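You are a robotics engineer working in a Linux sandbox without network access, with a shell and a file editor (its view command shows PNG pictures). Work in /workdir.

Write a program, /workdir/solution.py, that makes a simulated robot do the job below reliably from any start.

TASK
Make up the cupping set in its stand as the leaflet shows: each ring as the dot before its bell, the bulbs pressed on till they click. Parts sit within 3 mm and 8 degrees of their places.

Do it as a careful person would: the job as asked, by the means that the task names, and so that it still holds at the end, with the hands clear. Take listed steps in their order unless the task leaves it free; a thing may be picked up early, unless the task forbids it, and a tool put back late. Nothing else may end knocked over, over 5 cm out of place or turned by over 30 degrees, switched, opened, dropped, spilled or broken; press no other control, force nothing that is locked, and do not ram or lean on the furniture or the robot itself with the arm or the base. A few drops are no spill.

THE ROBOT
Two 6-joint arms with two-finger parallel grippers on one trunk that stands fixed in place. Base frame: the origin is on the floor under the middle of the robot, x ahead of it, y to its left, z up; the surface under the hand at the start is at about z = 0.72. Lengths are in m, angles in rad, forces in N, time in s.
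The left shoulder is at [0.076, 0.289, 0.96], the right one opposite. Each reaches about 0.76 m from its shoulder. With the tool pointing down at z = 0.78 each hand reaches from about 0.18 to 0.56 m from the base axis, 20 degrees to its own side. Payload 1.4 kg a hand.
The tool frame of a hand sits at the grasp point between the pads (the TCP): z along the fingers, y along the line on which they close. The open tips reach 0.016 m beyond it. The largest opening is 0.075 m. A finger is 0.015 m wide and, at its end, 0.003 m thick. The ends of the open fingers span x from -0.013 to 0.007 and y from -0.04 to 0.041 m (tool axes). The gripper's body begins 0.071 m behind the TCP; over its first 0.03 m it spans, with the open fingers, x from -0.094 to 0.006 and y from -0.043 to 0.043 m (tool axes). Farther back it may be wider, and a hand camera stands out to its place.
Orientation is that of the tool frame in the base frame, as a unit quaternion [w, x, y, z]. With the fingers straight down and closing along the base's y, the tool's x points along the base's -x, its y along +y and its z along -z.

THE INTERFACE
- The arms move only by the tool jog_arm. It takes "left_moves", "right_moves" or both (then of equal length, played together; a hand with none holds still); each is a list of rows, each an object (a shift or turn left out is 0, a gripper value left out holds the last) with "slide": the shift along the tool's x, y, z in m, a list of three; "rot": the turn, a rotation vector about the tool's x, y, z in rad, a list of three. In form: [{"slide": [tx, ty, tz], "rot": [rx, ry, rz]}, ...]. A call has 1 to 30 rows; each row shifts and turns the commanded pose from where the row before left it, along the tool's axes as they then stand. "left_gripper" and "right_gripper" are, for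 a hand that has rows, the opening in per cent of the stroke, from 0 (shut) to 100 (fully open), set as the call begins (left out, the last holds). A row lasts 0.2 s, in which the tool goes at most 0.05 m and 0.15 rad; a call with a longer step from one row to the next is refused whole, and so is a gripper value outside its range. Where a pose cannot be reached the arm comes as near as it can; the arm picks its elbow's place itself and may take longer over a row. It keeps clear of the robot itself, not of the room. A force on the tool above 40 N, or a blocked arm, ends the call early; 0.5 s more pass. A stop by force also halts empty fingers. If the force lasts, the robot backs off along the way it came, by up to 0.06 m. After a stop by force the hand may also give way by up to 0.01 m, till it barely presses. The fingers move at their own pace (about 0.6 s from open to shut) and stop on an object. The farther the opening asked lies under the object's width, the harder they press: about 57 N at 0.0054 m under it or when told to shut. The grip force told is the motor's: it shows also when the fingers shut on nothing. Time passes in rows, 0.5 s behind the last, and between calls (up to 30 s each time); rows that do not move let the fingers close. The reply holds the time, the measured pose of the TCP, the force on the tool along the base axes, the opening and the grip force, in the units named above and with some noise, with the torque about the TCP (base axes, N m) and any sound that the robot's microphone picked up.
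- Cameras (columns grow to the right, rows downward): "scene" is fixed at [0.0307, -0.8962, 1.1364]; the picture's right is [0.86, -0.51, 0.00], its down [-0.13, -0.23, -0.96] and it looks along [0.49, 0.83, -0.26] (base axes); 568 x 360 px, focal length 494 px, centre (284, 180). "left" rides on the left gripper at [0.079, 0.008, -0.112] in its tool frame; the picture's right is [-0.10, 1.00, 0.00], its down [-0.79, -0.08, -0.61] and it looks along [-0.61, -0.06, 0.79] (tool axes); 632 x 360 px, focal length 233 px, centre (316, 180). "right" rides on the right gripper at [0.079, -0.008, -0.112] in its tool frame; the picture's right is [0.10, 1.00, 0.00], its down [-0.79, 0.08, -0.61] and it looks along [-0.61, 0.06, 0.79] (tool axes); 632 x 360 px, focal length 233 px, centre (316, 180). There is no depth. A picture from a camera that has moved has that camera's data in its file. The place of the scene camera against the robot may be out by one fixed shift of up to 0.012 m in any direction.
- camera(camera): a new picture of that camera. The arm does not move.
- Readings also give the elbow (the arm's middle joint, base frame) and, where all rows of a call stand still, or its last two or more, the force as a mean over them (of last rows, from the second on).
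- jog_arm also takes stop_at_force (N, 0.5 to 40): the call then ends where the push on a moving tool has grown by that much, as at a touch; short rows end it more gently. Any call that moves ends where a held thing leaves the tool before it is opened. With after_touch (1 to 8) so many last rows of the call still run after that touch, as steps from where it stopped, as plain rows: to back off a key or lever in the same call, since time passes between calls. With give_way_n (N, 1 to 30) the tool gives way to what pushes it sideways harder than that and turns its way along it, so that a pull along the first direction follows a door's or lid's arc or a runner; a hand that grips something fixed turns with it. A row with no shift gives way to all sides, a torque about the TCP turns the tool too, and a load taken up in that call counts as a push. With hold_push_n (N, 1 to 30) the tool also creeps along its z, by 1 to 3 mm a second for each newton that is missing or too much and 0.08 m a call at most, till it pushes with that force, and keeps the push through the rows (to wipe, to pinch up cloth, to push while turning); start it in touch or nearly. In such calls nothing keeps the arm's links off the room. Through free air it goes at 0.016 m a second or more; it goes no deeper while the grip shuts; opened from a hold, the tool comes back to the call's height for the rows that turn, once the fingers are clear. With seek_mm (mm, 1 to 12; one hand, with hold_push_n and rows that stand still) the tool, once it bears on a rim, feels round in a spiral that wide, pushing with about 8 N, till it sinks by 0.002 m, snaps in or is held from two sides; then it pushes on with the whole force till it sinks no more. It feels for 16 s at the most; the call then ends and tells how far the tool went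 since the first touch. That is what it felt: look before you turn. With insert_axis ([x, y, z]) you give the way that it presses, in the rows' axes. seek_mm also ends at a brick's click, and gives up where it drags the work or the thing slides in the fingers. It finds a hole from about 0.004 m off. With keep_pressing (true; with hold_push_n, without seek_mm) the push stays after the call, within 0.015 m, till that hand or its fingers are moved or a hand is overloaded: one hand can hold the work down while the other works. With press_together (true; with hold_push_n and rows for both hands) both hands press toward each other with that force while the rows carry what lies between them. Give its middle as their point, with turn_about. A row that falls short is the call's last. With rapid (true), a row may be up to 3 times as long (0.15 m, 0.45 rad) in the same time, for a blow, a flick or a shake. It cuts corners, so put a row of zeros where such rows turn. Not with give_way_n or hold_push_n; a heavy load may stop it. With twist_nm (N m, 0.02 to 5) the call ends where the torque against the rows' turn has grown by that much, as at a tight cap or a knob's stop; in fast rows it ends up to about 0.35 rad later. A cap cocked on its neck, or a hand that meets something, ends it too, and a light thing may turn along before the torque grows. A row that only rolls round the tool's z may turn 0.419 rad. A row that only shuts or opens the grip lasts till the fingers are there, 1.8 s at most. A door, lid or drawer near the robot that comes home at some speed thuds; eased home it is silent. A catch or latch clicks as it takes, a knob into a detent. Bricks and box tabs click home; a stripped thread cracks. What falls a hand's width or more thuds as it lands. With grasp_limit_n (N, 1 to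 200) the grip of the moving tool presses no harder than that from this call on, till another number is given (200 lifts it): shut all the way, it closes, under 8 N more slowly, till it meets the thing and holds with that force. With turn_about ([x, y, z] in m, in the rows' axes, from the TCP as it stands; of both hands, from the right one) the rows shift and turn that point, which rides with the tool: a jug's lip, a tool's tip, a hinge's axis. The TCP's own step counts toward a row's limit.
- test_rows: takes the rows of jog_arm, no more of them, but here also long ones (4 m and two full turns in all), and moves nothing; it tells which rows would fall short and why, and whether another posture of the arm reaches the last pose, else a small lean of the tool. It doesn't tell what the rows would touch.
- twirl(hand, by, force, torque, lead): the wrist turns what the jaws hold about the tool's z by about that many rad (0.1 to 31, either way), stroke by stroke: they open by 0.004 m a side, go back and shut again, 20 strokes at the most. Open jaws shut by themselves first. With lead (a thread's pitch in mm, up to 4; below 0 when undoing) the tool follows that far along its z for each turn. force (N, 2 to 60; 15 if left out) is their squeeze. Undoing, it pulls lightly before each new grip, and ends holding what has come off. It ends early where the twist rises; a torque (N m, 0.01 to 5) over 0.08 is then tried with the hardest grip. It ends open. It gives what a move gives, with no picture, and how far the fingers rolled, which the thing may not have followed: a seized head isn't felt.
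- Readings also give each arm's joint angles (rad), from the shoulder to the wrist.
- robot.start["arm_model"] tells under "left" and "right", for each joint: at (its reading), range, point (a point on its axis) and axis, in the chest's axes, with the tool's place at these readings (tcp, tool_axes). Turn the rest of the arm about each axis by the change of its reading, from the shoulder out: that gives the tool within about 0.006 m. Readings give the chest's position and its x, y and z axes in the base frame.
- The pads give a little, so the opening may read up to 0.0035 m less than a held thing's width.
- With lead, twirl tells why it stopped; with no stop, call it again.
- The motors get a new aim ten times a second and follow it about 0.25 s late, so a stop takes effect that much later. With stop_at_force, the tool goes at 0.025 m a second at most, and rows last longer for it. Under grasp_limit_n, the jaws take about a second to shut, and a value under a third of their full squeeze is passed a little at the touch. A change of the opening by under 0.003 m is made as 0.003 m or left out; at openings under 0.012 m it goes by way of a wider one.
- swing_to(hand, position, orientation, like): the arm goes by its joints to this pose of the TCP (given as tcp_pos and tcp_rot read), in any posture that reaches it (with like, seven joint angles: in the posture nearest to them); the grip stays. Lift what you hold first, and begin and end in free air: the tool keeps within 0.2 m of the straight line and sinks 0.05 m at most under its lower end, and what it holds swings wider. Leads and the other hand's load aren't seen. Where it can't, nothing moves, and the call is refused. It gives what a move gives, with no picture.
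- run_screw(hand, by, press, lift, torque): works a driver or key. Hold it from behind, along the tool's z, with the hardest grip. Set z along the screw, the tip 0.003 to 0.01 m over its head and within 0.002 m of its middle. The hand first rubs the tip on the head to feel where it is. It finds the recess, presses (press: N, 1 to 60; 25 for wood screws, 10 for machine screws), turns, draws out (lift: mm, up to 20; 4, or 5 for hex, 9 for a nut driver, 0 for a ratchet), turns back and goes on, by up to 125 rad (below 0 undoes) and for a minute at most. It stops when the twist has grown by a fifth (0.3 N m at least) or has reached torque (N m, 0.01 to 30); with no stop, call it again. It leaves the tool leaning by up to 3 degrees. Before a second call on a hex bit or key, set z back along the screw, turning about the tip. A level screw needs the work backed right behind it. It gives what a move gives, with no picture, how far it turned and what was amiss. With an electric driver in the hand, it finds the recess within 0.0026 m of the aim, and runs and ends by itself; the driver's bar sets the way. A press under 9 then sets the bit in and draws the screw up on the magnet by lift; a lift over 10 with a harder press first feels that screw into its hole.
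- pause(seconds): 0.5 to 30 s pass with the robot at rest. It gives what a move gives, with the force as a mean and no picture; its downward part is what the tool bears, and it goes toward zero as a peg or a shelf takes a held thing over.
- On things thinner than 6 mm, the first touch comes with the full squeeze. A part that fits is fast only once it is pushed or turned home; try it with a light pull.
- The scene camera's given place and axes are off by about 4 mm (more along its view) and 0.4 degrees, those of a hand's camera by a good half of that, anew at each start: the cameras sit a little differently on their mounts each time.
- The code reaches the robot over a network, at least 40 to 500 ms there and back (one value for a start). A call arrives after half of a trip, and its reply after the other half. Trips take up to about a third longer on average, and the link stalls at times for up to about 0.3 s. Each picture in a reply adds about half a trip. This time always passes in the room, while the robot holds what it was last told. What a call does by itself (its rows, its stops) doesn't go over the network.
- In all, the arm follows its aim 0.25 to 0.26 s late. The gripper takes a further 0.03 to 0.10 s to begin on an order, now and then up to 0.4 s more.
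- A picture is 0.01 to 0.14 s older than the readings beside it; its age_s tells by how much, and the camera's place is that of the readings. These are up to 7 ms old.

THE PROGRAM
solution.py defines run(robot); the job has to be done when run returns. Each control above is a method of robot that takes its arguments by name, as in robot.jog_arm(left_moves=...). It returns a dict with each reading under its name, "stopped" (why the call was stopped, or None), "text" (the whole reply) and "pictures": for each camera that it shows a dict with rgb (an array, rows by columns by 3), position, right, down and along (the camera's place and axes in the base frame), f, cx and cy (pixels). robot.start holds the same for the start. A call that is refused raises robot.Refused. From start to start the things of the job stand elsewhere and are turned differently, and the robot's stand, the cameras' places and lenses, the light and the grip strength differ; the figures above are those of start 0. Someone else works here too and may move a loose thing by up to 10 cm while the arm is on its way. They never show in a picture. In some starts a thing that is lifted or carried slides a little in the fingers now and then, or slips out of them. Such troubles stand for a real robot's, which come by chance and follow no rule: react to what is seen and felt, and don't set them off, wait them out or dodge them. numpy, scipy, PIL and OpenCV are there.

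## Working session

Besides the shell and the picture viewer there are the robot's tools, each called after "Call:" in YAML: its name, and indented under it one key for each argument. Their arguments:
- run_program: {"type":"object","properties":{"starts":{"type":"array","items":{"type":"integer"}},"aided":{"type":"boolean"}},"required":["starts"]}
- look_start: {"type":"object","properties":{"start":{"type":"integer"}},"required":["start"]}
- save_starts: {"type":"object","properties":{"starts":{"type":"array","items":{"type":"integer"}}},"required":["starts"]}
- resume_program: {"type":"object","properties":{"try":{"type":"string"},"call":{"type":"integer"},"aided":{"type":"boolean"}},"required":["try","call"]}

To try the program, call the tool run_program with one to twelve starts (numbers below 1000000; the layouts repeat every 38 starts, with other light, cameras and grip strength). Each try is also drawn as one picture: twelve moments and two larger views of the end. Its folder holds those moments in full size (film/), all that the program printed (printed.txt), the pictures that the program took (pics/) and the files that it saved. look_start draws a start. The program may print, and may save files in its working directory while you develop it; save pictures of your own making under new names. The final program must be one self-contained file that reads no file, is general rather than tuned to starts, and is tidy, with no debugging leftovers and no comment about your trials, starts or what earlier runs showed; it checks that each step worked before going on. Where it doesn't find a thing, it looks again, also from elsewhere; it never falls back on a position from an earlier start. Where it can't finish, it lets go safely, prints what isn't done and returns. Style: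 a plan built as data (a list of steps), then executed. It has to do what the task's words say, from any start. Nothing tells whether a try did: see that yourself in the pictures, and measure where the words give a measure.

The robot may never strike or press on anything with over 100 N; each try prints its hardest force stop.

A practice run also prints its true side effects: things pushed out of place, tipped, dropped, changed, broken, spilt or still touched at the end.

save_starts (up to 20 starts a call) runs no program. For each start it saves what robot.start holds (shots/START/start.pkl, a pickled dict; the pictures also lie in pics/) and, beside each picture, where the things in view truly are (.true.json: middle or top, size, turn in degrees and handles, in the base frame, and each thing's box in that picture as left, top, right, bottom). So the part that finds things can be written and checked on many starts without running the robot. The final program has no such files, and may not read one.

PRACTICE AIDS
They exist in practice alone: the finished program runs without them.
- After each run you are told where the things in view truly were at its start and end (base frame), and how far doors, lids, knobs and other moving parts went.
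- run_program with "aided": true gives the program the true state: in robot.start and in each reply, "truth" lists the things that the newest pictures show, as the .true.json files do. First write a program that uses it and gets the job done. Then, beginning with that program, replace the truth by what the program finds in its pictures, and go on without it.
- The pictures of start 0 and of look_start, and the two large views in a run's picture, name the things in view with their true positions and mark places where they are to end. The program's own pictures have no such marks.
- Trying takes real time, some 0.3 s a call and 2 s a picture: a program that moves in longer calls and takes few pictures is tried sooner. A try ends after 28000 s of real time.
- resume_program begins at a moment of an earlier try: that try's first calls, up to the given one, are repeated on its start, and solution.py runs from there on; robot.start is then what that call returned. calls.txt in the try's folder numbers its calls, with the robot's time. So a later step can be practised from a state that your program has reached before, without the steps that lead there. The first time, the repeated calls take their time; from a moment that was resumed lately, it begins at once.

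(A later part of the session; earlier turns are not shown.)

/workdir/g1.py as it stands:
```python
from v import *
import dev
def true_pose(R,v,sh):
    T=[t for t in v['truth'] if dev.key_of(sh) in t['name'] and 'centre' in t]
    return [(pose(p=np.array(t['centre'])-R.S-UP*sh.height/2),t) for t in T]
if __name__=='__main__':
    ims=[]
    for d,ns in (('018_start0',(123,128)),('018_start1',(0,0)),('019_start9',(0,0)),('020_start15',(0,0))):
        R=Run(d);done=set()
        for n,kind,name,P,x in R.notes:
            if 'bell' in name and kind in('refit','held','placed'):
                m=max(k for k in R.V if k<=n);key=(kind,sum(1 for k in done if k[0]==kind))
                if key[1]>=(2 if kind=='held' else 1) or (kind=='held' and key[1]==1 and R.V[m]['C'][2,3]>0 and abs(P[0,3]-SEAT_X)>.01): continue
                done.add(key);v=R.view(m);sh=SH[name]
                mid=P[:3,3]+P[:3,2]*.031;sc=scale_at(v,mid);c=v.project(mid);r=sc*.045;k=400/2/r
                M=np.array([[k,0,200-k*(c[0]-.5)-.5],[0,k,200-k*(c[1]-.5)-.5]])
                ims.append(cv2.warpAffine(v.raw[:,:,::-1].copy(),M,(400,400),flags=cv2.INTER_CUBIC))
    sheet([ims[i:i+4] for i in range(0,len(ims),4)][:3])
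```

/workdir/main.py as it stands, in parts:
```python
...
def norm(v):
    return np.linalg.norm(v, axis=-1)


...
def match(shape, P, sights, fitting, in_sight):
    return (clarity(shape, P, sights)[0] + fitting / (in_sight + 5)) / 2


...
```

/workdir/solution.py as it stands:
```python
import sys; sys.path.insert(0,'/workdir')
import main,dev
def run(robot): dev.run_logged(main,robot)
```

Call:
run_program:
  starts: [0,1,9,15,18,22]
  aided: true

```text
start 0: the program ran to its end; ended at 1172 s after 642 calls; force stops 0; side effects: cupping medium ring is still touched; picture: runs/021_start0/film.png
truly, at the start (base frame, m): tiny cupping bell middle [0.49, 0.116, 0.759], turned -70.0 degrees; size ring middle [0.355, 0.016, 0.731], turned 131.0 degrees; small cupping bell middle [0.547, 0.14, 0.759], turned -90.0 degrees; size ring middle [0.311, -0.097, 0.725], turned 90.0 degrees; medium cupping bell middle [0.555, -0.26, 0.759], turned -90.0 degrees; size ring middle [0.296, -0.037, 0.725], turned 108.0 degrees; large cupping bell middle [0.478, -0.26, 0.759], turned -90.0 degrees; size ring middle [0.295, -0.159, 0.725], turned 162.0 degrees; glide oil bottle middle [0.613, -0.173, 0.771], turned -79.0 degrees; jade mushroom middle [0.623, 0.072, 0.753], turned -147.0 degrees; suction bulb middle [0.406, 0.238, 0.736], turned -102.0 degrees; suction bulb middle [0.37, 0.091, 0.744], turned 2.0 degrees; suction bulb middle [0.417, -0.241, 0.744], turned 77.0 degrees; suction bulb middle [0.411, -0.343, 0.736], turned -145.0 degrees; cupping stand middle [0.51, -0.06, 0.74], turned -90.0 degrees; parts board middle [0.515, -0.06, 0.73], turned -90.0 degrees
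truly, at the end (base frame, m): tiny cupping bell middle [0.488, 0.048, 0.775], turned -72.0 degrees; size ring middle [0.488, 0.048, 0.788], turned -96.0 degrees; small cupping bell middle [0.487, -0.012, 0.775], turned -58.0 degrees; size ring middle [0.487, -0.012, 0.788], turned -170.0 degrees; medium cupping bell middle [0.488, -0.081, 0.775], turned -14.0 degrees; size ring middle [0.285, -0.402, 0.961], turned 59.0 degrees; large cupping bell middle [0.487, -0.157, 0.775], turned -72.0 degrees; size ring middle [0.295, -0.159, 0.725], turned 162.0 degrees; glide oil bottle middle [0.664, -0.028, 0.744], turned -44.0 degrees; jade mushroom middle [0.553, -0.119, 0.761], turned -142.0 degrees; suction bulb middle [0.406, 0.238, 0.736], turned -102.0 degrees; suction bulb middle [0.371, 0.097, 0.744], turned 52.0 degrees; suction bulb middle [0.423, -0.241, 0.744], turned 27.0 degrees; suction bulb middle [0.411, -0.343, 0.736], turned -145.0 degrees; yellow toner plug middle [0.392, -0.384, 0.726], turned 90.0 degrees; purple toner plug middle [0.392, -0.427, 0.726], turned 90.0 degrees
not done: the blue ring on the medium bell
not done: the purple ring on the large bell
not done: a bulb on the tiny bell
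not done: a bulb on the small bell
not done: a bulb on the medium bell
not done: a bulb on the large bell

start 1: the program ran to its end; ended at 1871 s after 1179 calls; force stops 0; side effects: cupping medium bulb is still touched; picture: runs/021_start1/film.png
truly, at the start (base frame, m): tiny cupping bell middle [0.479, 0.261, 0.759], turned 134.0 degrees; size ring middle [0.309, 0.346, 0.725], turned -172.0 degrees; small cupping bell middle [0.651, 0.233, 0.759], turned 157.0 degrees; size ring middle [0.312, 0.071, 0.725], turned 20.0 degrees; medium cupping bell middle [0.615, -0.094, 0.759], turned -85.0 degrees; size ring middle [0.316, -0.088, 0.725], turned -29.0 degrees; large cupping bell middle [0.478, -0.11, 0.759], turned -90.0 degrees; size ring middle [0.398, 0.015, 0.735], turned -162.0 degrees; glide oil bottle middle [0.632, -0.029, 0.771], turned 38.0 degrees; jade mushroom middle [0.622, 0.122, 0.753], turned 100.0 degrees; suction bulb middle [0.422, 0.333, 0.744], turned -172.0 degrees; suction bulb middle [0.301, 0.184, 0.736], turned -148.0 degrees; suction bulb middle [0.439, -0.2, 0.736], turned -172.0 degrees; suction bulb middle [0.402, -0.125, 0.751], turned -90.0 degrees; cupping stand middle [0.51, 0.09, 0.74], turned -90.0 degrees; yellow toner plug middle [0.392, -0.234, 0.726], turned 90.0 degrees
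truly, at the end (base frame, m): tiny cupping bell middle [0.488, 0.198, 0.775], turned 107.0 degrees; size ring middle [0.489, 0.198, 0.788], turned 156.0 degrees; small cupping bell middle [0.487, 0.137, 0.775], turned 155.0 degrees; size ring middle [0.487, 0.137, 0.788], turned 79.0 degrees; medium cupping bell middle [0.488, 0.07, 0.775], turned -58.0 degrees; size ring middle [0.488, 0.07, 0.789], turned 25.0 degrees; large cupping bell middle [0.486, -0.007, 0.775], turned -75.0 degrees; size ring middle [0.486, -0.007, 0.789], turned 143.0 degrees; glide oil bottle middle [0.554, 0.16, 0.779], turned 49.0 degrees; jade mushroom middle [0.553, 0.03, 0.761], turned 85.0 degrees; suction bulb middle [0.488, 0.198, 0.818], turned 162.0 degrees; suction bulb middle [0.279, -0.41, 0.977], turned 167.0 degrees; suction bulb middle [0.486, -0.007, 0.818], turned -82.0 degrees; blue toner plug middle [0.392, -0.404, 0.726], turned 90.0 degrees; green toner plug middle [0.392, -0.447, 0.726], turned 90.0 degrees; orange toner plug middle [0.392, -0.362, 0.726], turned 90.0 degrees
not done: a bulb on the small bell
not done: a bulb on the medium bell

start 9: the program ran to its end; ended at 898 s after 470 calls; force stops 0; side effects: cupping oil is still touched; picture: runs/021_start9/film.png
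truly, at the start (base frame, m): tiny cupping bell middle [0.494, 0.076, 0.759], turned 163.0 degrees; size ring middle [0.361, 0.026, 0.733], turned -67.0 degrees; small cupping bell middle [0.547, 0.09, 0.759], turned -90.0 degrees; size ring middle [0.323, -0.196, 0.725], turned 176.0 degrees; medium cupping bell middle [0.636, -0.045, 0.759], turned 28.0 degrees; size ring middle [0.302, -0.077, 0.725], turned 110.0 degrees; large cupping bell middle [0.51, -0.343, 0.759], turned 24.0 degrees; size ring middle [0.281, -0.144, 0.725], turned -54.0 degrees; glide oil bottle middle [0.627, -0.17, 0.771], turned 39.0 degrees; jade mushroom middle [0.631, 0.039, 0.753], turned -25.0 degrees; suction bulb middle [0.422, -0.043, 0.744], turned -18.0 degrees; suction bulb middle [0.392, 0.196, 0.736], turned 38.0 degrees; suction bulb middle [0.402, -0.255, 0.751], turned -90.0 degrees; suction bulb middle [0.402, -0.325, 0.751], turned -90.0 degrees; yellow toner plug middle [0.392, -0.434, 0.726], turned 90.0 degrees; purple toner plug middle [0.392, -0.477, 0.726], turned 90.0 degrees
truly, at the end (base frame, m): tiny cupping bell middle [0.494, 0.076, 0.759], turned 163.0 degrees; size ring middle [0.361, 0.026, 0.733], turned -67.0 degrees; small cupping bell middle [0.547, 0.09, 0.759], turned -90.0 degrees; size ring middle [0.323, -0.196, 0.725], turned 176.0 degrees; medium cupping bell middle [0.268, 0.007, 0.751], turned 57.0 degrees; size ring middle [0.302, -0.077, 0.725], turned 110.0 degrees; large cupping bell middle [0.51, -0.343, 0.759], turned 24.0 degrees; size ring middle [0.281, -0.144, 0.725], turned -54.0 degrees; glide oil bottle middle [0.269, -0.412, 0.93], turned 25.0 degrees; jade mushroom middle [0.631, 0.039, 0.753], turned -25.0 degrees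; suction bulb middle [0.422, -0.043, 0.744], turned -18.0 degrees; suction bulb middle [0.392, 0.196, 0.736], turned 38.0 degrees; suction bulb middle [0.402, -0.255, 0.751], turned -90.0 degrees; suction bulb middle [0.402, -0.325, 0.751], turned -90.0 degrees; yellow toner plug middle [0.392, -0.434, 0.726], turned 90.0 degrees; purple toner plug middle [0.392, -0.477, 0.726], turned 90.0 degrees
not done: the oil bottle in its hole
not done: the mushroom in its hole
not done: the tiny bell in its seat
not done: the small bell in its seat
not done: the medium bell in its seat
not done: the large bell in its seat
not done: the yellow ring on the tiny bell
not done: the green ring on the small bell
not done: the blue ring on the medium bell
not done: the purple ring on the large bell
not done: a bulb on the tiny bell
not done: a bulb on the small bell
not done: a bulb on the medium bell
not done: a bulb on the large bell

start 15: the program ran to its end; ended at 910 s after 409 calls; force stops 0; side effects: cupping oil is still touched; picture: runs/021_start15/film.png
truly, at the start (base frame, m): tiny cupping bell middle [0.463, 0.264, 0.759], turned -163.0 degrees; size ring middle [0.298, 0.276, 0.725], turned 20.0 degrees; small cupping bell middle [0.596, 0.307, 0.759], turned 17.0 degrees; size ring middle [0.398, -0.179, 0.725], turned 164.0 degrees; medium cupping bell middle [0.555, -0.11, 0.759], turned -90.0 degrees; size ring middle [0.395, 0.077, 0.735], turned 32.0 degrees; large cupping bell middle [0.478, -0.11, 0.759], turned -90.0 degrees; size ring middle [0.286, 0.002, 0.725], turned 83.0 degrees; glide oil bottle middle [0.655, 0.063, 0.771], turned -121.0 degrees; jade mushroom middle [0.638, -0.004, 0.753], turned 85.0 degrees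; suction bulb middle [0.355, 0.377, 0.736], turned 138.0 degrees; suction bulb middle [0.32, 0.142, 0.736], turned 8.0 degrees; suction bulb middle [0.402, -0.055, 0.751], turned -90.0 degrees; suction bulb middle [0.402, -0.125, 0.751], turned -90.0 degrees; cupping stand middle [0.51, 0.09, 0.74], turned -90.0 degrees; parts board middle [0.515, 0.09, 0.73], turned -90.0 degrees
truly, at the end (base frame, m): tiny cupping bell middle [0.463, 0.264, 0.759], turned -163.0 degrees; size ring middle [0.298, 0.276, 0.725], turned 20.0 degrees; small cupping bell middle [0.596, 0.307, 0.759], turned 17.0 degrees; size ring middle [0.398, -0.179, 0.725], turned 164.0 degrees; medium cupping bell middle [0.555, -0.11, 0.759], turned -90.0 degrees; size ring middle [0.395, 0.077, 0.735], turned 32.0 degrees; large cupping bell middle [0.478, -0.11, 0.759], turned -90.0 degrees; size ring middle [0.286, 0.002, 0.725], turned 83.0 degrees; glide oil bottle middle [0.28, 0.396, 0.958], turned -96.0 degrees; jade mushroom middle [0.638, -0.004, 0.753], turned 85.0 degrees; suction bulb middle [0.355, 0.377, 0.736], turned 138.0 degrees; suction bulb middle [0.32, 0.142, 0.736], turned 8.0 degrees; suction bulb middle [0.402, -0.055, 0.751], turned -90.0 degrees; suction bulb middle [0.402, -0.125, 0.751], turned -90.0 degrees; blue toner plug middle [0.392, -0.404, 0.726], turned 90.0 degrees; green toner plug middle [0.392, -0.447, 0.726], turned 90.0 degrees
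not done: the oil bottle in its hole
not done: the mushroom in its hole
not done: the tiny bell in its seat
not done: the small bell in its seat
not done: the medium bell in its seat
not done: the large bell in its seat
not done: the yellow ring on the tiny bell
not done: the green ring on the small bell
not done: the blue ring on the medium bell
not done: the purple ring on the large bell
not done: a bulb on the tiny bell
not done: a bulb on the small bell
not done: a bulb on the medium bell
not done: a bulb on the large bell

start 18: the program ran to its end; ended at 1341 s after 733 calls; force stops 0; side effects: cupping medium ring is still touched; picture: runs/021_start18/film.png
truly, at the start (base frame, m): tiny cupping bell middle [0.461, -0.033, 0.76], turned 83.0 degrees; size ring middle [0.416, 0.019, 0.733], turned 139.0 degrees; small cupping bell middle [0.677, 0.1, 0.759], turned -42.0 degrees; size ring middle [0.352, -0.169, 0.725], turned -89.0 degrees; medium cupping bell middle [0.605, -0.26, 0.759], turned -90.0 degrees; size ring middle [0.378, -0.101, 0.725], turned -172.0 degrees; large cupping bell middle [0.528, -0.26, 0.759], turned -90.0 degrees; size ring middle [0.321, -0.233, 0.725], turned 16.0 degrees; glide oil bottle middle [0.663, -0.267, 0.771], turned 83.0 degrees; jade mushroom middle [0.669, -0.061, 0.753], turned 60.0 degrees; suction bulb middle [0.353, -0.024, 0.736], turned -67.0 degrees; suction bulb middle [0.35, 0.132, 0.736], turned -42.0 degrees; suction bulb middle [0.452, -0.205, 0.751], turned -90.0 degrees; suction bulb middle [0.452, -0.275, 0.751], turned -90.0 degrees; cupping stand middle [0.56, -0.06, 0.74], turned -90.0 degrees; yellow toner plug middle [0.442, -0.384, 0.726], turned 90.0 degrees
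truly, at the end (base frame, m): tiny cupping bell middle [0.537, 0.047, 0.775], turned 71.0 degrees; size ring middle [0.537, 0.047, 0.788], turned -24.0 degrees; small cupping bell middle [0.537, -0.014, 0.775], turned -28.0 degrees; size ring middle [0.352, -0.169, 0.725], turned -89.0 degrees; medium cupping bell middle [0.535, -0.081, 0.775], turned -72.0 degrees; size ring middle [0.534, -0.077, 0.858], turned 57.0 degrees; large cupping bell middle [0.535, -0.155, 0.775], turned -75.0 degrees; size ring middle [0.535, -0.155, 0.789], turned -75.0 degrees; glide oil bottle middle [0.603, 0.009, 0.779], turned 139.0 degrees; jade mushroom middle [0.601, -0.121, 0.761], turned 52.0 degrees; suction bulb middle [0.347, -0.027, 0.736], turned -117.0 degrees; suction bulb middle [0.354, 0.136, 0.736], turned 9.0 degrees; suction bulb middle [0.452, -0.205, 0.751], turned -90.0 degrees; suction bulb middle [0.452, -0.275, 0.751], turned -90.0 degrees; cupping stand middle [0.558, -0.061, 0.74], turned -91.0 degrees; parts board middle [0.565, -0.06, 0.73], turned -90.0 degrees
CRASH

start 22: the program ran to its end; ended at 511 s after 364 calls; force stops 0; side effects: cupping small ring is still touched; picture: runs/021_start22/film.png
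truly, at the start (base frame, m): tiny cupping bell middle [0.329, 0.143, 0.751], turned -90.0 degrees; size ring middle [0.433, 0.268, 0.733], turned -166.0 degrees; small cupping bell middle [0.547, 0.29, 0.759], turned -90.0 degrees; size ring middle [0.286, 0.033, 0.725], turned 41.0 degrees; medium cupping bell middle [0.634, 0.22, 0.759], turned -51.0 degrees; size ring middle [0.295, -0.086, 0.725], turned 179.0 degrees; large cupping bell middle [0.481, -0.15, 0.759], turned 125.0 degrees; size ring middle [0.383, 0.024, 0.733], turned 105.0 degrees; glide oil bottle middle [0.617, -0.069, 0.771], turned 142.0 degrees; jade mushroom middle [0.641, 0.138, 0.753], turned -130.0 degrees; suction bulb middle [0.296, 0.277, 0.736], turned 138.0 degrees; suction bulb middle [0.373, 0.324, 0.744], turned 57.0 degrees; suction bulb middle [0.402, -0.055, 0.751], turned -90.0 degrees; suction bulb middle [0.402, -0.125, 0.751], turned -90.0 degrees; cupping stand middle [0.51, 0.09, 0.74], turned -90.0 degrees; parts board middle [0.515, 0.09, 0.73], turned -90.0 degrees
truly, at the end (base frame, m): tiny cupping bell middle [0.484, 0.198, 0.775], turned -80.0 degrees; size ring middle [0.484, 0.198, 0.788], turned -173.0 degrees; small cupping bell middle [0.486, 0.136, 0.775], turned -104.0 degrees; size ring middle [0.331, 0.132, 0.773], turned 40.0 degrees; medium cupping bell middle [0.486, 0.069, 0.775], turned -96.0 degrees; size ring middle [0.295, -0.086, 0.725], turned 179.0 degrees; large cupping bell middle [0.486, -0.006, 0.775], turned 143.0 degrees; size ring middle [0.383, 0.024, 0.733], turned 105.0 degrees; glide oil bottle middle [0.551, 0.161, 0.779], turned 165.0 degrees; jade mushroom middle [0.553, 0.032, 0.761], turned -145.0 degrees; suction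 bulb middle [0.296, 0.277, 0.736], turned 138.0 degrees; suction bulb middle [0.375, 0.323, 0.744], turned 28.0 degrees; suction bulb middle [0.402, -0.055, 0.751], turned -90.0 degrees; suction bulb middle [0.402, -0.125, 0.751], turned -90.0 degrees; cupping stand middle [0.508, 0.091, 0.74], turned -89.0 degrees; parts board middle [0.515, 0.09, 0.73], turned -90.0 degrees
CRASH
```

```bash
cd /workdir && for s in 0 1 9 15 18 22; do echo "== $s"; grep -E "SETBACK|=====|Error|  call|LOST" runs/021_start$s/out.txt | cut -c1-150; done
```

```text
== 0
32 86s ===== oil bottle right grip 48 30/-21 30/-30 to [44. 70.] cost 0.8 cpu 22
50 125s SETBACK a pose is out of reach
91 209s ===== oil bottle right grip 48 30/69 30/-31 to [44. 70.] cost 0.8 cpu 45
108 259s SETBACK a pose is out of reach
153 348s ===== oil bottle right grip 48 30/69 30/-31 to [44. 70.] cost 0.8 cpu 69
170 398s SETBACK a pose is out of reach
212 483s ===== oil bottle right grip 48 30/68 30/-31 to [44. 70.] cost 0.8 cpu 92
215 513s ===== oil bottle right grip 48 30/66 30/-31 to [44. 70.] cost 0.8 cpu 99
250 564s ===== mushroom left grip 39 50/-12 50/-29 to [ 44. -60.] cost 1.8 cpu 105
253 579s SETBACK the mushroom has been moved
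280 647s ===== mushroom left grip 39 40/-35 33/57 to [-260.4  152.2] cost 1.7 cpu 124
283 674s ===== mushroom left grip 39 35/-51 29/55 to [-242.   163.7] cost 3.7 cpu 130
315 717s ===== mushroom left grip 39 22/-2 50/-30 to [ 44. -60.] cost 1.2 cpu 136
317 726s ===== mushroom left grip 39 25/-1 50/-29 to [ 44. -60.] cost 1.2 cpu 141
355 776s ===== large bell right grip 15 0/-11 0/-27 to [-22. -96.] cost 0.7 cpu 146
389 828s ===== medium bell right grip 15 5/-34 5/-31 to [-22. -21.] cost 0.8 cpu 151
423 877s ===== tiny bell left grip 15 10/-18 10/-33 to [-22. 108.] cost 0.8 cpu 154
460 928s ===== small bell left grip 15 20/-19 20/-35 to [-22.  47.] cost 1.1 cpu 157
495 971s ===== yellow ring left grip 5 18/28 20/-14 to [-22. 108.] cost 1.8 cpu 161
539 1035s ===== green ring right grip 5 0/21 0/-34 to [-22.  47.] cost 2.3 cpu 165
610 1125s ===== blue ring right grip 5 0/12 0/-34 to [-22. -21.] cost 2.5 cpu 169
641 1166s SETBACK a pose is out of reach
== 1
32 88s ===== oil bottle left grip 48 50/-36 50/22 to [44. 70.] cost 1.9 cpu 21
189 330s ===== mushroom left grip 39 35/-27 35/-14 to [ 44. -60.] cost 1.0 cpu 29
228 384s ===== tiny bell left grip 15 0/-17 0/-26 to [-22. 108.] cost 0.7 cpu 34
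261 435s ===== large bell right grip 15 15/-2 15/-29 to [-22. -96.] cost 0.9 cpu 37
300 491s ===== medium bell right grip 15 30/-32 30/-18 to [-22. -21.] cost 1.4 cpu 39
351 564s ===== small bell left grip 15 30/-39 30/17 to [-22.  47.] cost 1.7 cpu 41
392 623s ===== yellow ring left grip 5 0/38 0/-29 to [-22. 108.] cost 1.5 cpu 45
394 630s SETBACK the bulb has been moved
422 704s ===== yellow ring left grip 5 0/38 0/-29 to [-22. 108.] cost 1.5 cpu 53
452 755s ===== green ring left grip 5 0/13 0/-34 to [-22.  47.] cost 2.0 cpu 57
481 797s ===== blue ring left grip 5 0/-34 0/-34 to [-22. -21.] cost 2.7 cpu 59
511 840s ===== purple ring left grip 5 2/-24 10/-34 to [-22. -96.] cost 3.3 cpu 62
552 897s ===== bulb right grip 29 15/22 15/-36 to [-22. -96.] cost 0.5 cpu 69
582 952s   call heard: snap
588 961s ===== bulb left grip 29 26/16 50/41 to [-22. 108.] cost 1.3 cpu 72
632 1038s   call heard: snap
638 1050s ===== bulb right grip 29 15/-30 60/3 to [-22.  47.] cost 1.4 cpu 74
757 1207s SETBACK the bulb doesn't go in
802 1306s ===== bulb right grip 29 23/-29 50/-9 to [-22.  47.] cost 1.2 cpu 82
855 1396s   call stopped in row 8 (right hand): the arm was blocked; the commanded pose is now the measured one
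855 1396s SETBACK stopped in row 8 (right hand): the arm was blocked; the commanded pose is now the measured one
882 1446s   call right hand out of reach, approached as far as the arm can: row 20 (row 20: joint 4 at its end (1 is at the shoulder); short by 0.005 
898 1489s ===== bulb right grip 29 30/20 30/-25 to [-22. -21.] cost 0.8 cpu 88
1017 1630s SETBACK the bulb doesn't go in
1061 1725s ===== bulb right grip 29 30/26 30/-25 to [-22. -21.] cost 0.8 cpu 97
1178 1865s SETBACK the bulb doesn't go in
== 9
32 84s ===== medium bell right grip 15 40/-36 40/51 to [-240.  120.] cost 1.5 cpu 26
66 147s ===== oil bottle right grip 48 30/-34 30/-22 to [44. 70.] cost 0.8 cpu 31
231 349s SETBACK the oil bottle doesn't go in
274 437s ===== oil bottle right grip 48 25/-8 25/-33 to [44. 70.] cost 0.6 cpu 55
290 481s SETBACK a pose is out of reach
336 574s ===== oil bottle right grip 48 25/32 25/-33 to [44. 70.] cost 0.6 cpu 76
352 621s SETBACK a pose is out of reach
394 710s ===== oil bottle right grip 48 25/32 25/-33 to [44. 70.] cost 0.6 cpu 98
410 756s SETBACK a pose is out of reach
454 850s ===== oil bottle right grip 48 25/72 25/-33 to [44. 70.] cost 0.6 cpu 120
461 885s   call right hand out of reach, approached as far as the arm can: row 1 (row 1: the arm would meet the robot's body; short by 0.007 m and 0.0
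462 886s   call right hand out of reach, approached as far as the arm can: row 1 (row 1: the arm would meet the robot's body; short by 0.01 m and 0.0 
464 887s   call right hand out of reach, approached as far as the arm can: row 1 (row 1: the arm would meet the robot's body; short by 0.024 m and 0.0
465 888s   call right hand out of reach, approached as far as the arm can: row 1 (row 1: the arm would meet the robot's body; short by 0.025 m and 0.0
466 889s   call right hand out of reach, approached as far as the arm can: row 1 (row 1: the arm would meet the robot's body; short by 0.025 m and 0.0
467 889s   call right hand out of reach, approached as far as the arm can: row 1 (row 1: the arm would meet the robot's body; short by 0.024 m and 0.0
468 890s   call right hand out of reach, approached as far as the arm can: row 1 (row 1: the arm would meet the robot's body; short by 0.025 m and 0.0
469 893s SETBACK the fingers missed the oil bottle
== 15
33 94s ===== oil bottle left grip 48 40/-32 40/20 to [44. 70.] cost 1.2 cpu 22
194 352s SETBACK the oil bottle doesn't go in
236 446s ===== oil bottle left grip 48 15/-0 15/-23 to [44. 70.] cost 0.4 cpu 49
252 494s SETBACK a pose is out of reach
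297 590s ===== oil bottle left grip 48 15/0 15/-23 to [44. 70.] cost 0.4 cpu 72
313 638s SETBACK a pose is out of reach
356 734s ===== oil bottle left grip 48 10/5 10/-34 to [44. 70.] cost 0.3 cpu 96
362 772s SETBACK the oil bottle isn't where it was
391 850s ===== oil bottle left grip 48 10/5 10/-34 to [44. 70.] cost 0.3 cpu 120
408 904s SETBACK a pose is out of reach
== 18
31 89s ===== oil bottle right grip 48 40/-23 40/-36 to [44. 70.] cost 1.3 cpu 20
46 126s SETBACK a pose is out of reach
87 220s ===== oil bottle left grip 48 40/56 40/-28 to [44. 70.] cost 1.2 cpu 41
106 271s SETBACK a pose is out of reach
148 365s ===== oil bottle left grip 48 40/27 40/-27 to [44. 70.] cost 1.2 cpu 64
165 420s SETBACK a pose is out of reach
208 517s ===== oil bottle left grip 48 40/59 40/-27 to [44. 70.] cost 1.2 cpu 86
245 604s ===== mushroom right grip 39 45/-41 45/-2 to [ 44. -60.] cost 2.0 cpu 89
301 692s ===== large bell right grip 15 10/-18 10/-32 to [-22. -96.] cost 0.8 cpu 94
334 742s ===== tiny bell left grip 15 15/-29 20/-29 to [-22. 108.] cost 0.9 cpu 98
371 802s ===== medium bell right grip 15 20/-34 20/-23 to [-22. -21.] cost 1.0 cpu 100
485 977s ===== small bell left grip 15 45/-32 45/-0 to [-22.  47.] cost 2.5 cpu 104
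524 1040s ===== yellow ring left grip 5 10/-33 10/-36 to [-22. 108.] cost 3.0 cpu 108
587 1133s ===== purple ring right grip 5 0/35 0/-34 to [-22. -96.] cost 3.1 cpu 112
623 1194s ===== blue ring right grip 5 5/-6 5/-35 to [-22. -21.] cost 3.2 cpu 114
731 1339s SETBACK the blue ring doesn't go in
ValueError: cannot convert float NaN to integer
== 22
32 82s ===== oil bottle left grip 77 55/-31 55/27 to [44. 70.] cost 2.1 cpu 20
68 149s ===== mushroom left grip 39 35/-34 35/-13 to [ 44. -60.] cost 1.0 cpu 25
104 194s ===== tiny bell left grip 15 0/22 0/-25 to [-22. 108.] cost 0.7 cpu 30
137 237s ===== large bell right grip 15 15/2 15/-31 to [-22. -96.] cost 0.9 cpu 34
177 291s ===== small bell left grip 15 0/-34 0/-20 to [-22.  47.] cost 0.9 cpu 37
216 345s ===== medium bell left grip 15 30/-29 30/7 to [-22. -21.] cost 1.4 cpu 39
251 390s ===== yellow ring left grip 5 0/2 0/-27 to [-22. 108.] cost 1.5 cpu 42
339 479s ===== green ring left grip 5 0/10 0/-34 to [-22.  47.] cost 2.0 cpu 47
355 501s SETBACK a pose is out of reach
362 509s SETBACK a pose is out of reach
ValueError: cannot convert float NaN to integer
```

```bash
cd /workdir && stat -c '%y %n' solution.py runs/021_start*/log.pkl runs/021_start*/pics/000_left.png | cut -c12-19,36-; sed -n '/^32 /,/^91 /p' runs/021_start0/out.txt | grep -v stock | cut -c1-170 | head -40
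```

```text
01:26:01 solution.py
01:58:14 runs/021_start0/log.pkl
02:24:27 runs/021_start1/log.pkl
01:49:42 runs/021_start15/log.pkl
02:09:39 runs/021_start18/log.pkl
01:43:03 runs/021_start22/log.pkl
01:51:06 runs/021_start9/log.pkl
00:00:00 runs/021_start0/pics/000_left.png
00:00:00 runs/021_start1/pics/000_left.png
00:00:00 runs/021_start15/pics/000_left.png
00:00:00 runs/021_start18/pics/000_left.png
00:00:00 runs/021_start22/pics/000_left.png
00:00:00 runs/021_start9/pics/000_left.png
32 86s   stand now [-0.1  0.2] 0.1
32 86s ===== oil bottle right grip 48 30/-21 30/-30 to [44. 70.] cost 0.8 cpu 22
34 109s refit oil bottle at [ 102.6 -113.3   51. ] t0 err [-0.4 -0.3 -0. ] true t0 53/100 0.47 1.0 
37 113s refit oil bottle at [ 102.3 -113.3   51. ] t0 err [-0.7 -0.3 -0. ] true t0 53/100 0.49 1.0 
40 115s refit oil bottle at [ 102.4 -113.4   51. ] t0 err [-0.6 -0.4 -0. ] true t0 56/100 0.46 0.7 
45 120s shut 0.0306 0.032 32.4 [23.6  0.1 44.3] [-28.7   0.1 -49.6]
46 120s held oil bottle at [ 102.  -113.6   50.8] t0 err [-1.   0.4 -0.2] true t0 20/20 0.25 0.4 hand [2.  0.  7.1] [-28.7   0.  -49.6]
48 122s held oil bottle at [  99.3 -114.3   64.9] t17 err [  1.3   0.7 -12.1] true t1 59/44 0.56 0.6 hand [ 6.4  0.  18.1] [-11.9  -0.2 -56. ]
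50 125s held oil bottle at [42.8 71.4 94.3] t16 err [  0.8   0.4 -11.7] true t1 48/48 0.40 0.6 hand [ 6.5  0.  18. ] [-13.   -0.3 -55.8]
50 125s SETBACK a pose is out of reach
52 127s held oil bottle at [ 38.7  68.8 124.7] t15 err [ -0.3  -0.2 -11.3] true t2 54/54 0.59 0.6 hand [ 6.4  0.  17.7] [-13.2  -0.3 -55.8]
54 134s held oil bottle at [-180.1 -178.9   73.4] t0 err [ -2.1  -0.9 -11.6] true t17 49/49 0.43 0.6 hand [ 6.3  0.  17.6] [-12.7  -0.2 -55.9]
57 136s held oil bottle at [-180.7 -180.2   53. ] t1 err [ -2.7  -1.2 -12. ] true t18 51/51 0.44 0.6 hand [ 6.3  0.  17.7] [-12.8  -0.1 -55.9]
61 139s   bears [2.8 0.7 2.3]
65 143s placed oil bottle at [-180.  -179.9   43. ] t0 err [11.   5.1 -0. ] true t0 2/2 0.02 1.0 
68 149s   stand now [-0.3 -0.1] 0.1
78 175s   stand now [0.2 0.6] 0.2
```

```bash
cd /workdir && sed -n '/^33 /,/^100 /p' runs/021_start15/out.txt | grep -v stock | cut -c1-170 | head -50
```

```text
33 94s ===== oil bottle left grip 48 40/-32 40/20 to [44. 70.] cost 1.2 cpu 22
36 125s refit oil bottle at [144.6 -26.7  51. ] t0 err [-0.4  0.3 -0. ] true t0 56/100 0.60 1.0 
39 129s refit oil bottle at [144.7 -27.2  51. ] t0 err [-0.3 -0.2 -0. ] true t0 58/100 0.63 1.0 
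42 132s refit oil bottle at [144.9 -27.6  51. ] t0 err [-0.1 -0.6 -0. ] true t0 63/100 0.58 1.0 
45 137s shut 0.0303 0.032 29.6 [31.5 -0.3 41.3] [-36.8  -0.1 -43.9]
46 137s held oil bottle at [144.2 -27.3  49.9] t0 err [-0.8 -1.3 -1.1] true t1 29/29 0.52 0.6 hand [ 3.6 -0.   8.4] [-36.7   0.  -44. ]
48 139s held oil bottle at [140.  -24.8  67.2] t10 err [ 0.  -0.8 -4.8] true t2 53/43 0.50 0.6 hand [ 5.2 -0.  12. ] [-27.6  -0.  -50.2]
50 144s held oil bottle at [44.7 68.1 96.1] t10 err [-0.3  0.1 -4.9] true t1 59/59 0.55 0.6 hand [ 5.1 -0.  12. ] [-27.4   0.  -50.3]
53 149s held oil bottle at [42.  72.2 80.6] t5 err [-1.   0.2 -4.4] true t6 49/49 0.38 0.6 hand [ 5.2 -0.  11.9] [-27.8   0.1 -50.1]
60 157s   landed [-1.4  1.1  0.6]
62 162s   drawn [ 7.7 -1.2  4.3]
66 167s   pushed [  6.1  -1.4 -10.7]
66 167s   bears [  6.1  -1.4 -10.7]
70 173s held oil bottle at [41.7 67.3 81.3] t6 err [-0.3  0.3 -4.7] true t4 43/43 0.38 0.6 hand [ 5.4 -0.  12.1] [-28.4   0.3 -49.8]
77 181s   landed [-0.7 -1.7  0.7]
79 185s   drawn [ 7.  -4.4  4.6]
83 190s   pushed [  6.8  -3.8 -10.9]
83 190s   bears [  6.8  -3.8 -10.9]
87 197s held oil bottle at [39.9 72.6 81.4] t6 err [-1.1 -0.4 -5.6] true t4 53/53 0.43 0.6 hand [ 5.5 -0.  12.3] [-28.6   0.4 -49.7]
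93 204s   landed [-2.2  0.1  3. ]
95 208s   drawn [ 2.3 -0.9  5.1]
99 213s   pushed [ 3.6 -1.8 -9.7]
99 213s   bears [ 3.6 -1.8 -9.7]
103 220s held oil bottle at [42.6 69.5 78.6] t7 err [-0.4 -0.5 -5.4] true t3 45/45 0.37 0.6 hand [ 5.6 -0.  12.4] [-28.6   0.4 -49.6]
109 227s   landed [-1.5 -1.8  1. ]
111 231s   drawn [ 8.1 -4.7  4.9]
115 236s   pushed [  9.1  -5.8 -11.4]
115 236s   bears [  9.1  -5.8 -11.4]
119 243s held oil bottle at [43.4 75.7 82.7] t7 err [-0.6 -0.3 -5.3] true t3 45/45 0.37 0.6 hand [ 5.6 -0.  12.4] [-28.2   0.4 -49.9]
125 250s   landed [-0.3  1.7  3.5]
127 254s   drawn [5.6 0.  5.2]
131 260s   pushed [ 3.4 -0.7 -9. ]
131 260s   bears [ 3.4 -0.7 -9. ]
135 266s held oil bottle at [37.4 68.8 77.8] t6 err [-0.6 -0.2 -5.2] true t5 55/55 0.44 0.6 hand [ 5.1 -0.  11.9] [-27.9   0.5 -50.1]
141 272s   landed [-0.4 -0.3  0.7]
143 277s   drawn [ 8.5 -3.   4. ]
147 282s   pushed [  7.6  -2.5 -11.3]
147 282s   bears [  7.6  -2.5 -11.3]
151 289s held oil bottle at [40.7 70.5 80.9] t7 err [-0.3 -0.5 -5.1] true t4 48/48 0.44 0.6 hand [ 5.1 -0.  11.8] [-27.6   0.5 -50.2]
156 294s   landed [-0.7  0.6  2. ]
158 299s   drawn [ 7.4 -2.2  4.3]
162 304s   pushed [  5.5  -1.4 -10.7]
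162 304s   bears [  5.5  -1.4 -10.7]
166 310s held oil bottle at [44.9 70.2 78.6] t5 err [-0.1  0.2 -5.4] true t5 50/50 0.37 0.6 hand [ 5.5 -0.  12.3] [-28.4   0.4 -49.7]
170 315s   landed [-1.7  0.6 -0.3]
172 320s   drawn [ 8.8 -2.5  5. ]
176 325s   pushed [ 7.  -2.1 -9.8]
176 325s   bears [ 7.  -2.1 -9.8]
180 332s held oil bottle at [38.5 72.5 82.7] t7 err [-0.5 -0.5 -5.3] true t4 46/46 0.39 0.6 hand [ 5.6 -0.  12.3] [-28.4   0.5 -49.8]
186 338s   landed [ 1.6 -0.7  3.6]
```

```bash
cd /workdir && rm -f tmp/a.png && cat g5.py | head -30 && python g5.py 021_start0 46 48 021_start15 45 46 48 53 2>&1 | tail -3
```

```text
from g1 import *
def full(R,n,k=1.3):
    v=R.view(n);w=v.d;im=cv2.resize(v.raw[:,:,::-1],None,fx=k,fy=k,interpolation=cv2.INTER_CUBIC)
    pts=np.where((EDGE_KINDS=='board')[:,None],EDGE_POINTS,carry(v.stand,EDGE_POINTS))
    for p in v.project(pts): cv2.circle(im,tuple((p*k).astype(int).tolist()),1,(255,0,0),-1)
    for name,P,pl in w['parts']:
        if P is not None and scale_at(v,P[:3,3]):
            for p in outline(SH[name],v,P)[1]: cv2.circle(im,tuple((p*k).astype(int).tolist()),1,(0,0,255),-1)
    cv2.putText(im,'%s %d %s'%(R.d[-10:],n,w['counts']),(4,16),0,.55,(0,255,255),2);return im
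if __name__=='__main__':
    a=sys.argv[1:];ims=[]
    for x in a:
        if '_' in x: R=Run(x)
        else: ims.append(full(R,max(k for k in R.V if k<=int(x))))
    sheet([ims[i:i+2] for i in range(0,len(ims),2)])
```

View /workdir/tmp/a.png

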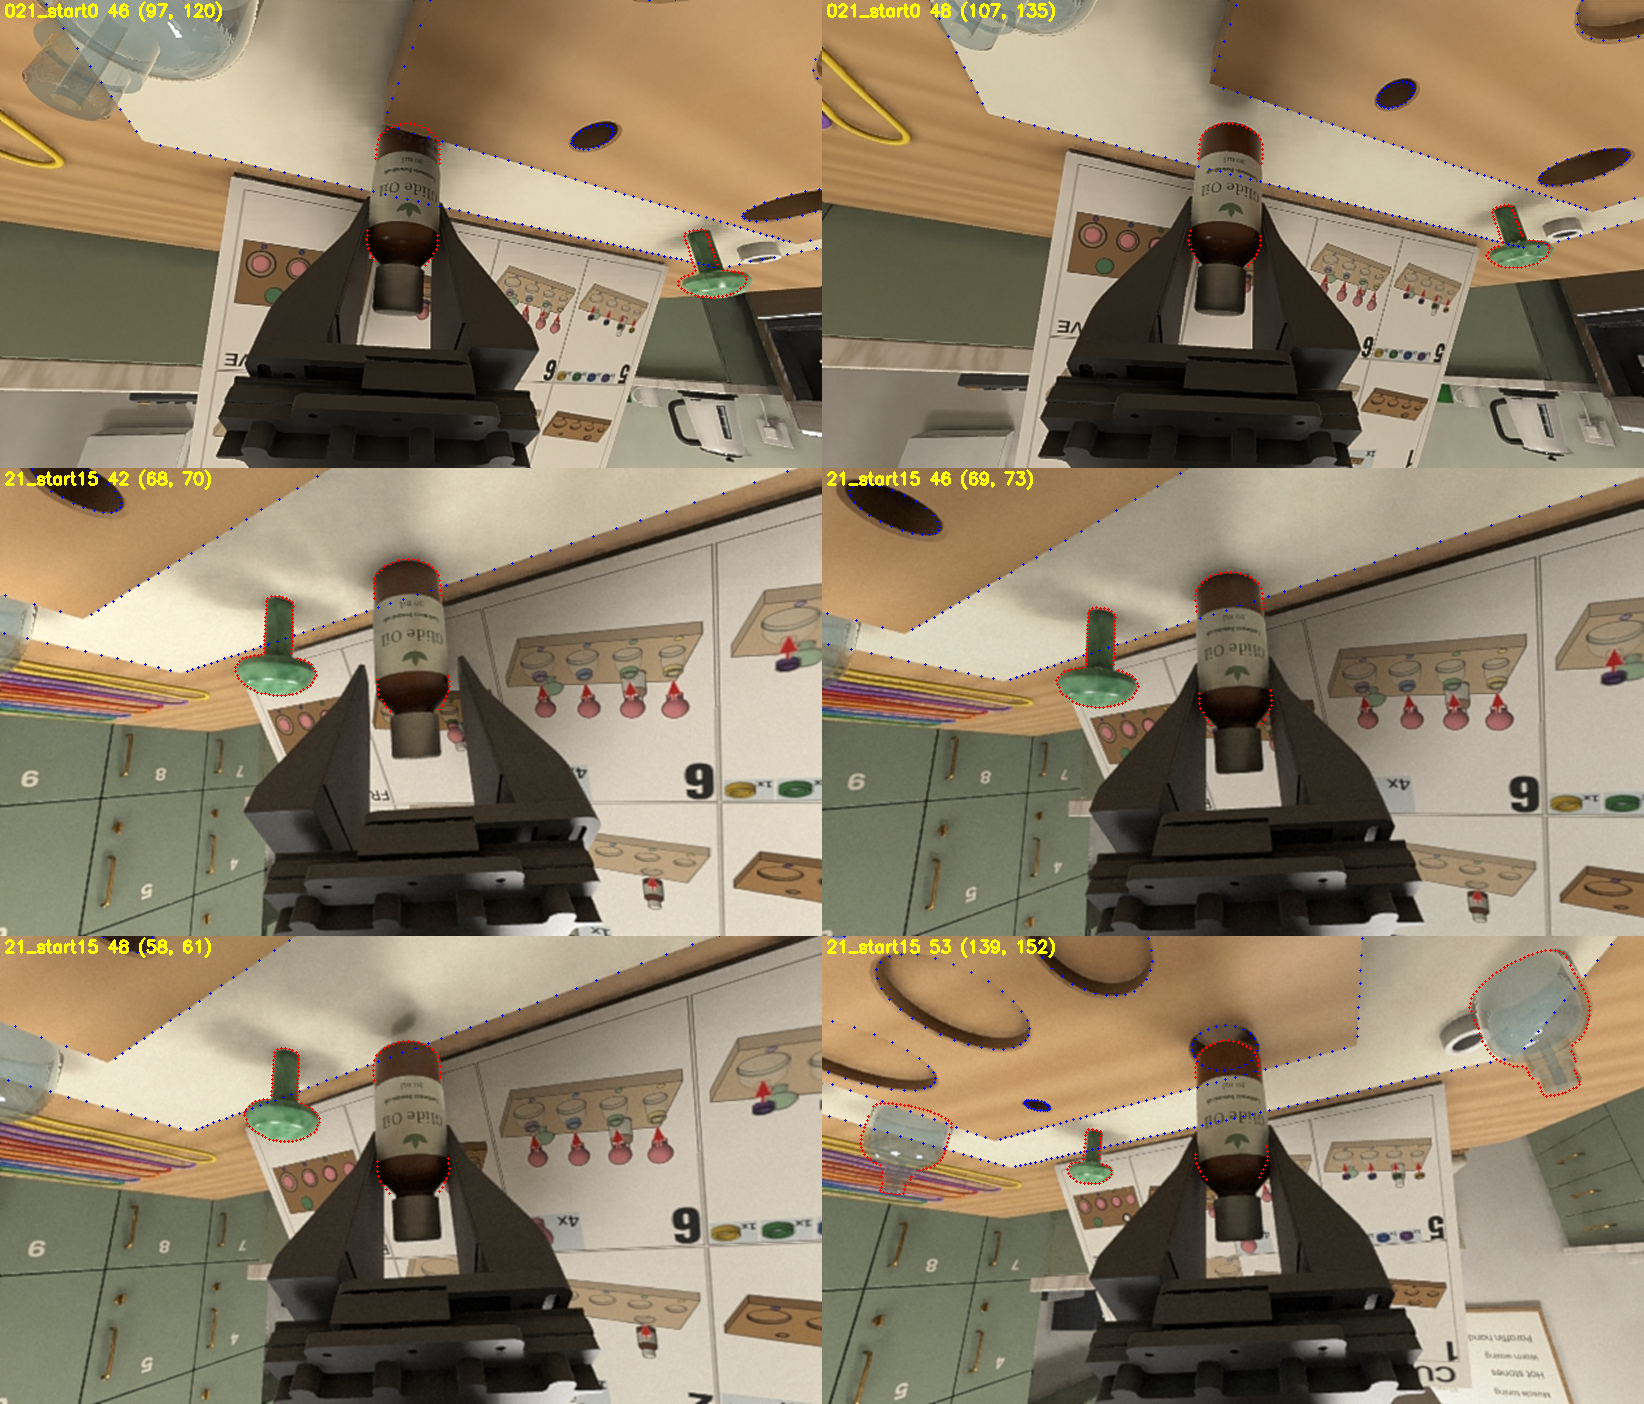

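```bash
cd /workdir && cat > h1.py <<'E'
import re,sys,glob,numpy as np,collections
S=collections.defaultdict(list)
for f in sorted(glob.glob('runs/%s_start*/out.txt'%sys.argv[1])):
    for l in open(f):
        m=re.match(r'(\d+) \d+s (held|refit|placed) (.*?) at \[(.*?)\] t(\d+) err \[(.*?)\] true t(\d+) (-?\d+)/(-?\d+) (\S+) (\S+)',l)
        if m:
            k=m[3].split()[-1];e=np.array(m[6].split(),float);S[m[2],k].append((f.split('/')[1][9:],int(m[1]),np.linalg.norm(e[:2]),e[2],int(m[5])-int(m[7]),int(m[8]),int(m[9]),float(m[10])))
for k,v in sorted(S.items()):
    a=np.array([x[2:] for x in v]);p=lambda c:np.percentile(c,[5,50,95]).round(1)
    print(k,len(v),'xy',p(a[:,0]),'z',p(a[:,1]),'dt',p(a[:,2]),'score',p(a[:,3]))
    if len(sys.argv)>2 and k[0] in sys.argv[2] and k[1] in sys.argv[2]:
        print('   ',' '.join('%s:%d(%.0f,%.0f,%d;%d/%d)'%x[:7] for x in v if x[2]>2.5 or abs(x[3])>2.5 or abs(x[4])>5))
E
python h1.py 021 held,refit,placed,bell,ring,mushroom,bulb | cut -c1-900
```

```text
('held', 'bell') 74 xy [0.3 1.2 5.2] z [-4.1  0.1  1.4] dt [-15.   0.   8.] score [24.6 39.  54.4]
    0:369(4,2,8;35/30) 0:371(4,2,7;28/28) 0:374(2,-9,13;24/9) 0:442(2,-4,-3;31/27) 1:246(4,-5,8;35/19) 1:319(3,-1,9;29/26) 1:334(1,-12,7;21/17) 1:369(1,0,8;44/42) 1:371(1,1,8;38/38) 18:347(3,-2,-8;34/34) 18:349(3,-2,-9;30/30) 18:351(3,-2,-7;39/39) 18:354(3,-1,4;34/34) 18:385(2,0,8;38/35) 18:387(3,-0,8;40/40) 18:390(5,-0,-15;34/30) 18:407(6,1,-17;37/37) 18:423(6,1,-17;39/39) 18:437(5,0,-16;37/37) 18:453(5,0,-15;36/36) 18:467(5,1,-15;41/41) 22:122(1,-4,-3;35/14) 22:200(1,-4,-3;26/25) 22:231(1,1,7;47/43) 22:233(0,-0,8;34/34) 9:47(3,-1,0;33/33) 9:52(1,1,9;31/31) 9:55(2,1,-9;30/30)
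('held', 'bottle') 122 xy [0.4 1.4 4.6] z [-15.   -7.6   0.1] dt [-18.    3.5  17.9] score [31. 47. 60.]
('held', 'bulb') 60 xy [0.6 2.5 5.8] z [-2.3 -0.7  0.1] dt [-29.   -7.    7.1] score [36.9 44.5 68. ]
    1:602(1,-2,-10;41/41) 1:605(2,-0,9;39/39) 1:608(2,-0,-8;66/66) 1:616(2,-0,-7;68/68) 1:655(1,-6,-22;40/37) 1:658(7,-0,22;39/39) 1:661(5,-2,-31;41/41) 1:671(6,-1,-30;50/50) 1:681(5,-2,-29;49/49) 1:689(6,-1,-29;48/48) 1:700(6,-1,-28;50/50) 1:721(5,-2,-29;42/42) 1:731(5,-1,-29;43/43) 1:741(5,-1,-29;43/43) 1:751(5,-1,-29;41/41) 1:759(5,-1,-29;42/42) 1:762(5,-0,-29;42/42) 1:765(5,-0,-29;45/45) 1:816(1,-7,-20;46/29) 1:818(7,-1,17;47/47) 1:821(5,-3,-1;50/42) 1:831(5,-0,7;60/57) 1:840(5,0,-7;60/60) 1:857(5,-1,-1;62/62) 1:859(5,-1,5;58/58) 1:862(6,0,4;60/60) 1:914(3,-0,-7;44/44) 1:916(2,-1,-7;38/38) 1:918(2,-1,-7;41/41) 1:921(2,-0,-9;42/42) 1:932(3,-0,-10;40/40) 1:942(2,0,-9;42/42) 1:953(3,-0,-8;42/42) 1:964(2,0,-9;35/35) 1:975(3,-1,-10;41/41) 1:986(3,-0,-10;37/37) 1:997(3,-1,-10;38/38) 1:1008(3,-0,-10;41/41) 1:1019(3,-0,-6;41/41) 1:1021(2,-1,-8;40/40) 1:1024(3,-0,-10;39/39) 1:1084(2,-2,-7;38/
('held', 'mushroom') 21 xy [0.6 1.7 3.7] z [-1.8 -0.4  1.6] dt [-2.  0.  3.] score [13. 49. 73.]
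    0:296(4,-2,0;69/69) 0:298(5,-1,0;75/75) 0:301(4,-2,-1;71/71) 0:304(3,-2,-1;66/66) 18:257(3,0,0;41/41) 18:259(3,-1,1;54/54) 18:264(3,-0,-3;44/44) 18:284(4,-0,0;43/42) 22:81(3,-1,20;38/21)
('held', 'ring') 76 xy [0.3 0.7 2.3] z [-2.7 -0.1  0.8] dt [-50.   0.  17.] score [51.5 65.  73.2]
    0:510(0,-0,-8;57/49) 0:513(1,0,14;49/46) 0:559(0,-0,17;55/51) 0:570(1,0,-13;60/52) 0:581(1,-4,-10;63/61) 0:591(1,-3,-2;63/63) 0:599(1,-3,-1;56/56) 0:625(1,0,7;63/62) 0:627(1,1,6;60/60) 0:630(11,1,-6;63/63) 0:641(1,0,18;60/56) 1:494(1,-0,6;66/65) 1:496(1,0,6;58/58) 1:499(1,-1,-7;58/58) 18:576(1,1,6;67/66) 18:608(1,-0,7;52/51) 18:642(2,-0,17;53/52) 18:654(2,-0,-13;61/61) 18:665(1,1,9;57/55) 18:674(2,-3,-14;63/62) 18:684(2,-3,-51;64/64) 18:696(3,-2,-52;66/66) 18:706(2,-2,-50;67/67) 18:714(2,-2,-50;67/67) 18:725(2,-2,-51;64/64) 18:733(2,-2,-50;68/68) 22:308(1,-0,-6;74/74) 22:355(0,0,22;42/40) 22:357(1,0,31;53/52) 22:359(2,1,-31;66/66) 22:362(1,1,-10;55/44) 22:364(1,-0,-9;69/69)
('placed', 'bell') 17 xy [0.1 0.8 3.2] z [-1.7 -0.1  1. ] dt [-1.8  1.   1.2] score [46.6 50.  59.2]
    1:391(4,-2,-9;50/50) 9:65(3,-2,0;49/49)
('placed', 'bottle') 17 xy [ 1.1  5.5 33.2] z [-1.5 -0.4 10. ] dt [-17.6   1.   12. ] score [ 1.8 18.  44.4]
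('placed', 'bulb') 5 xy [ 0.6  3.9 10.8] z [-0.4  0.7  6.3] dt [-57.6   1.   12. ] score [27.8 59.  79.8]
    1:774(12,8,-72;21/21) 1:872(6,-0,12;55/47) 1:1034(4,-0,12;59/51)
('placed', 'mushroom') 5 xy [0.6 1.4 6.2] z [-1.5 -0.8 -0.4] dt [-0.4  3.   4.6] score [18.8 56.  64.8]
    0:314(7,-0,-1;12/12)
('placed', 'ring') 9 xy [0.3 0.5 1.2] z [0.5 1.2 7. ] dt [-0.6  1.   8. ] score [58.  65.  68.2]
    18:586(1,10,12;69/66)
('refit', 'bell') 51 xy [0.2 0.9 2.1] z [-0.5  0.  -0. ] dt [-3.5  0.   0. ] score [45.  53.  62.5]
    18:337(2,-1,-7;45/100) 18:340(1,-1,-7;50/100) 18:343(1,-1,-7;47/100)
('refit', 'bottle') 60 xy [0.5 1.1 7.3] z [0. 0. 0.] dt [0. 0. 0.] score [25.8 47.5 67. ]
('refit', 'bulb') 18 xy [0.2 0.5 0.9] z [-0.4  0.5  0.5] dt [-1.  0.  1.] score [79.  85.5 88.2]
    
('refit', 'mushroom') 17 xy [0.6 1.3 6. ] z [-2.   0.   0.7] dt [-1.   0.   2.4] score [53.8 68.  75.8]
    0:283(6,-2,-1;68/100) 0:285(6,-2,-1;71/100) 0:288(5,-1,0;67/100) 0:291(4,-2,0;73/100)
('refit', 'ring') 36 xy [0.2 0.5 1.6] z [-0.3  0.   0. ] dt [0.  0.  0.2] score [70.8 81.  85.8]
    
```

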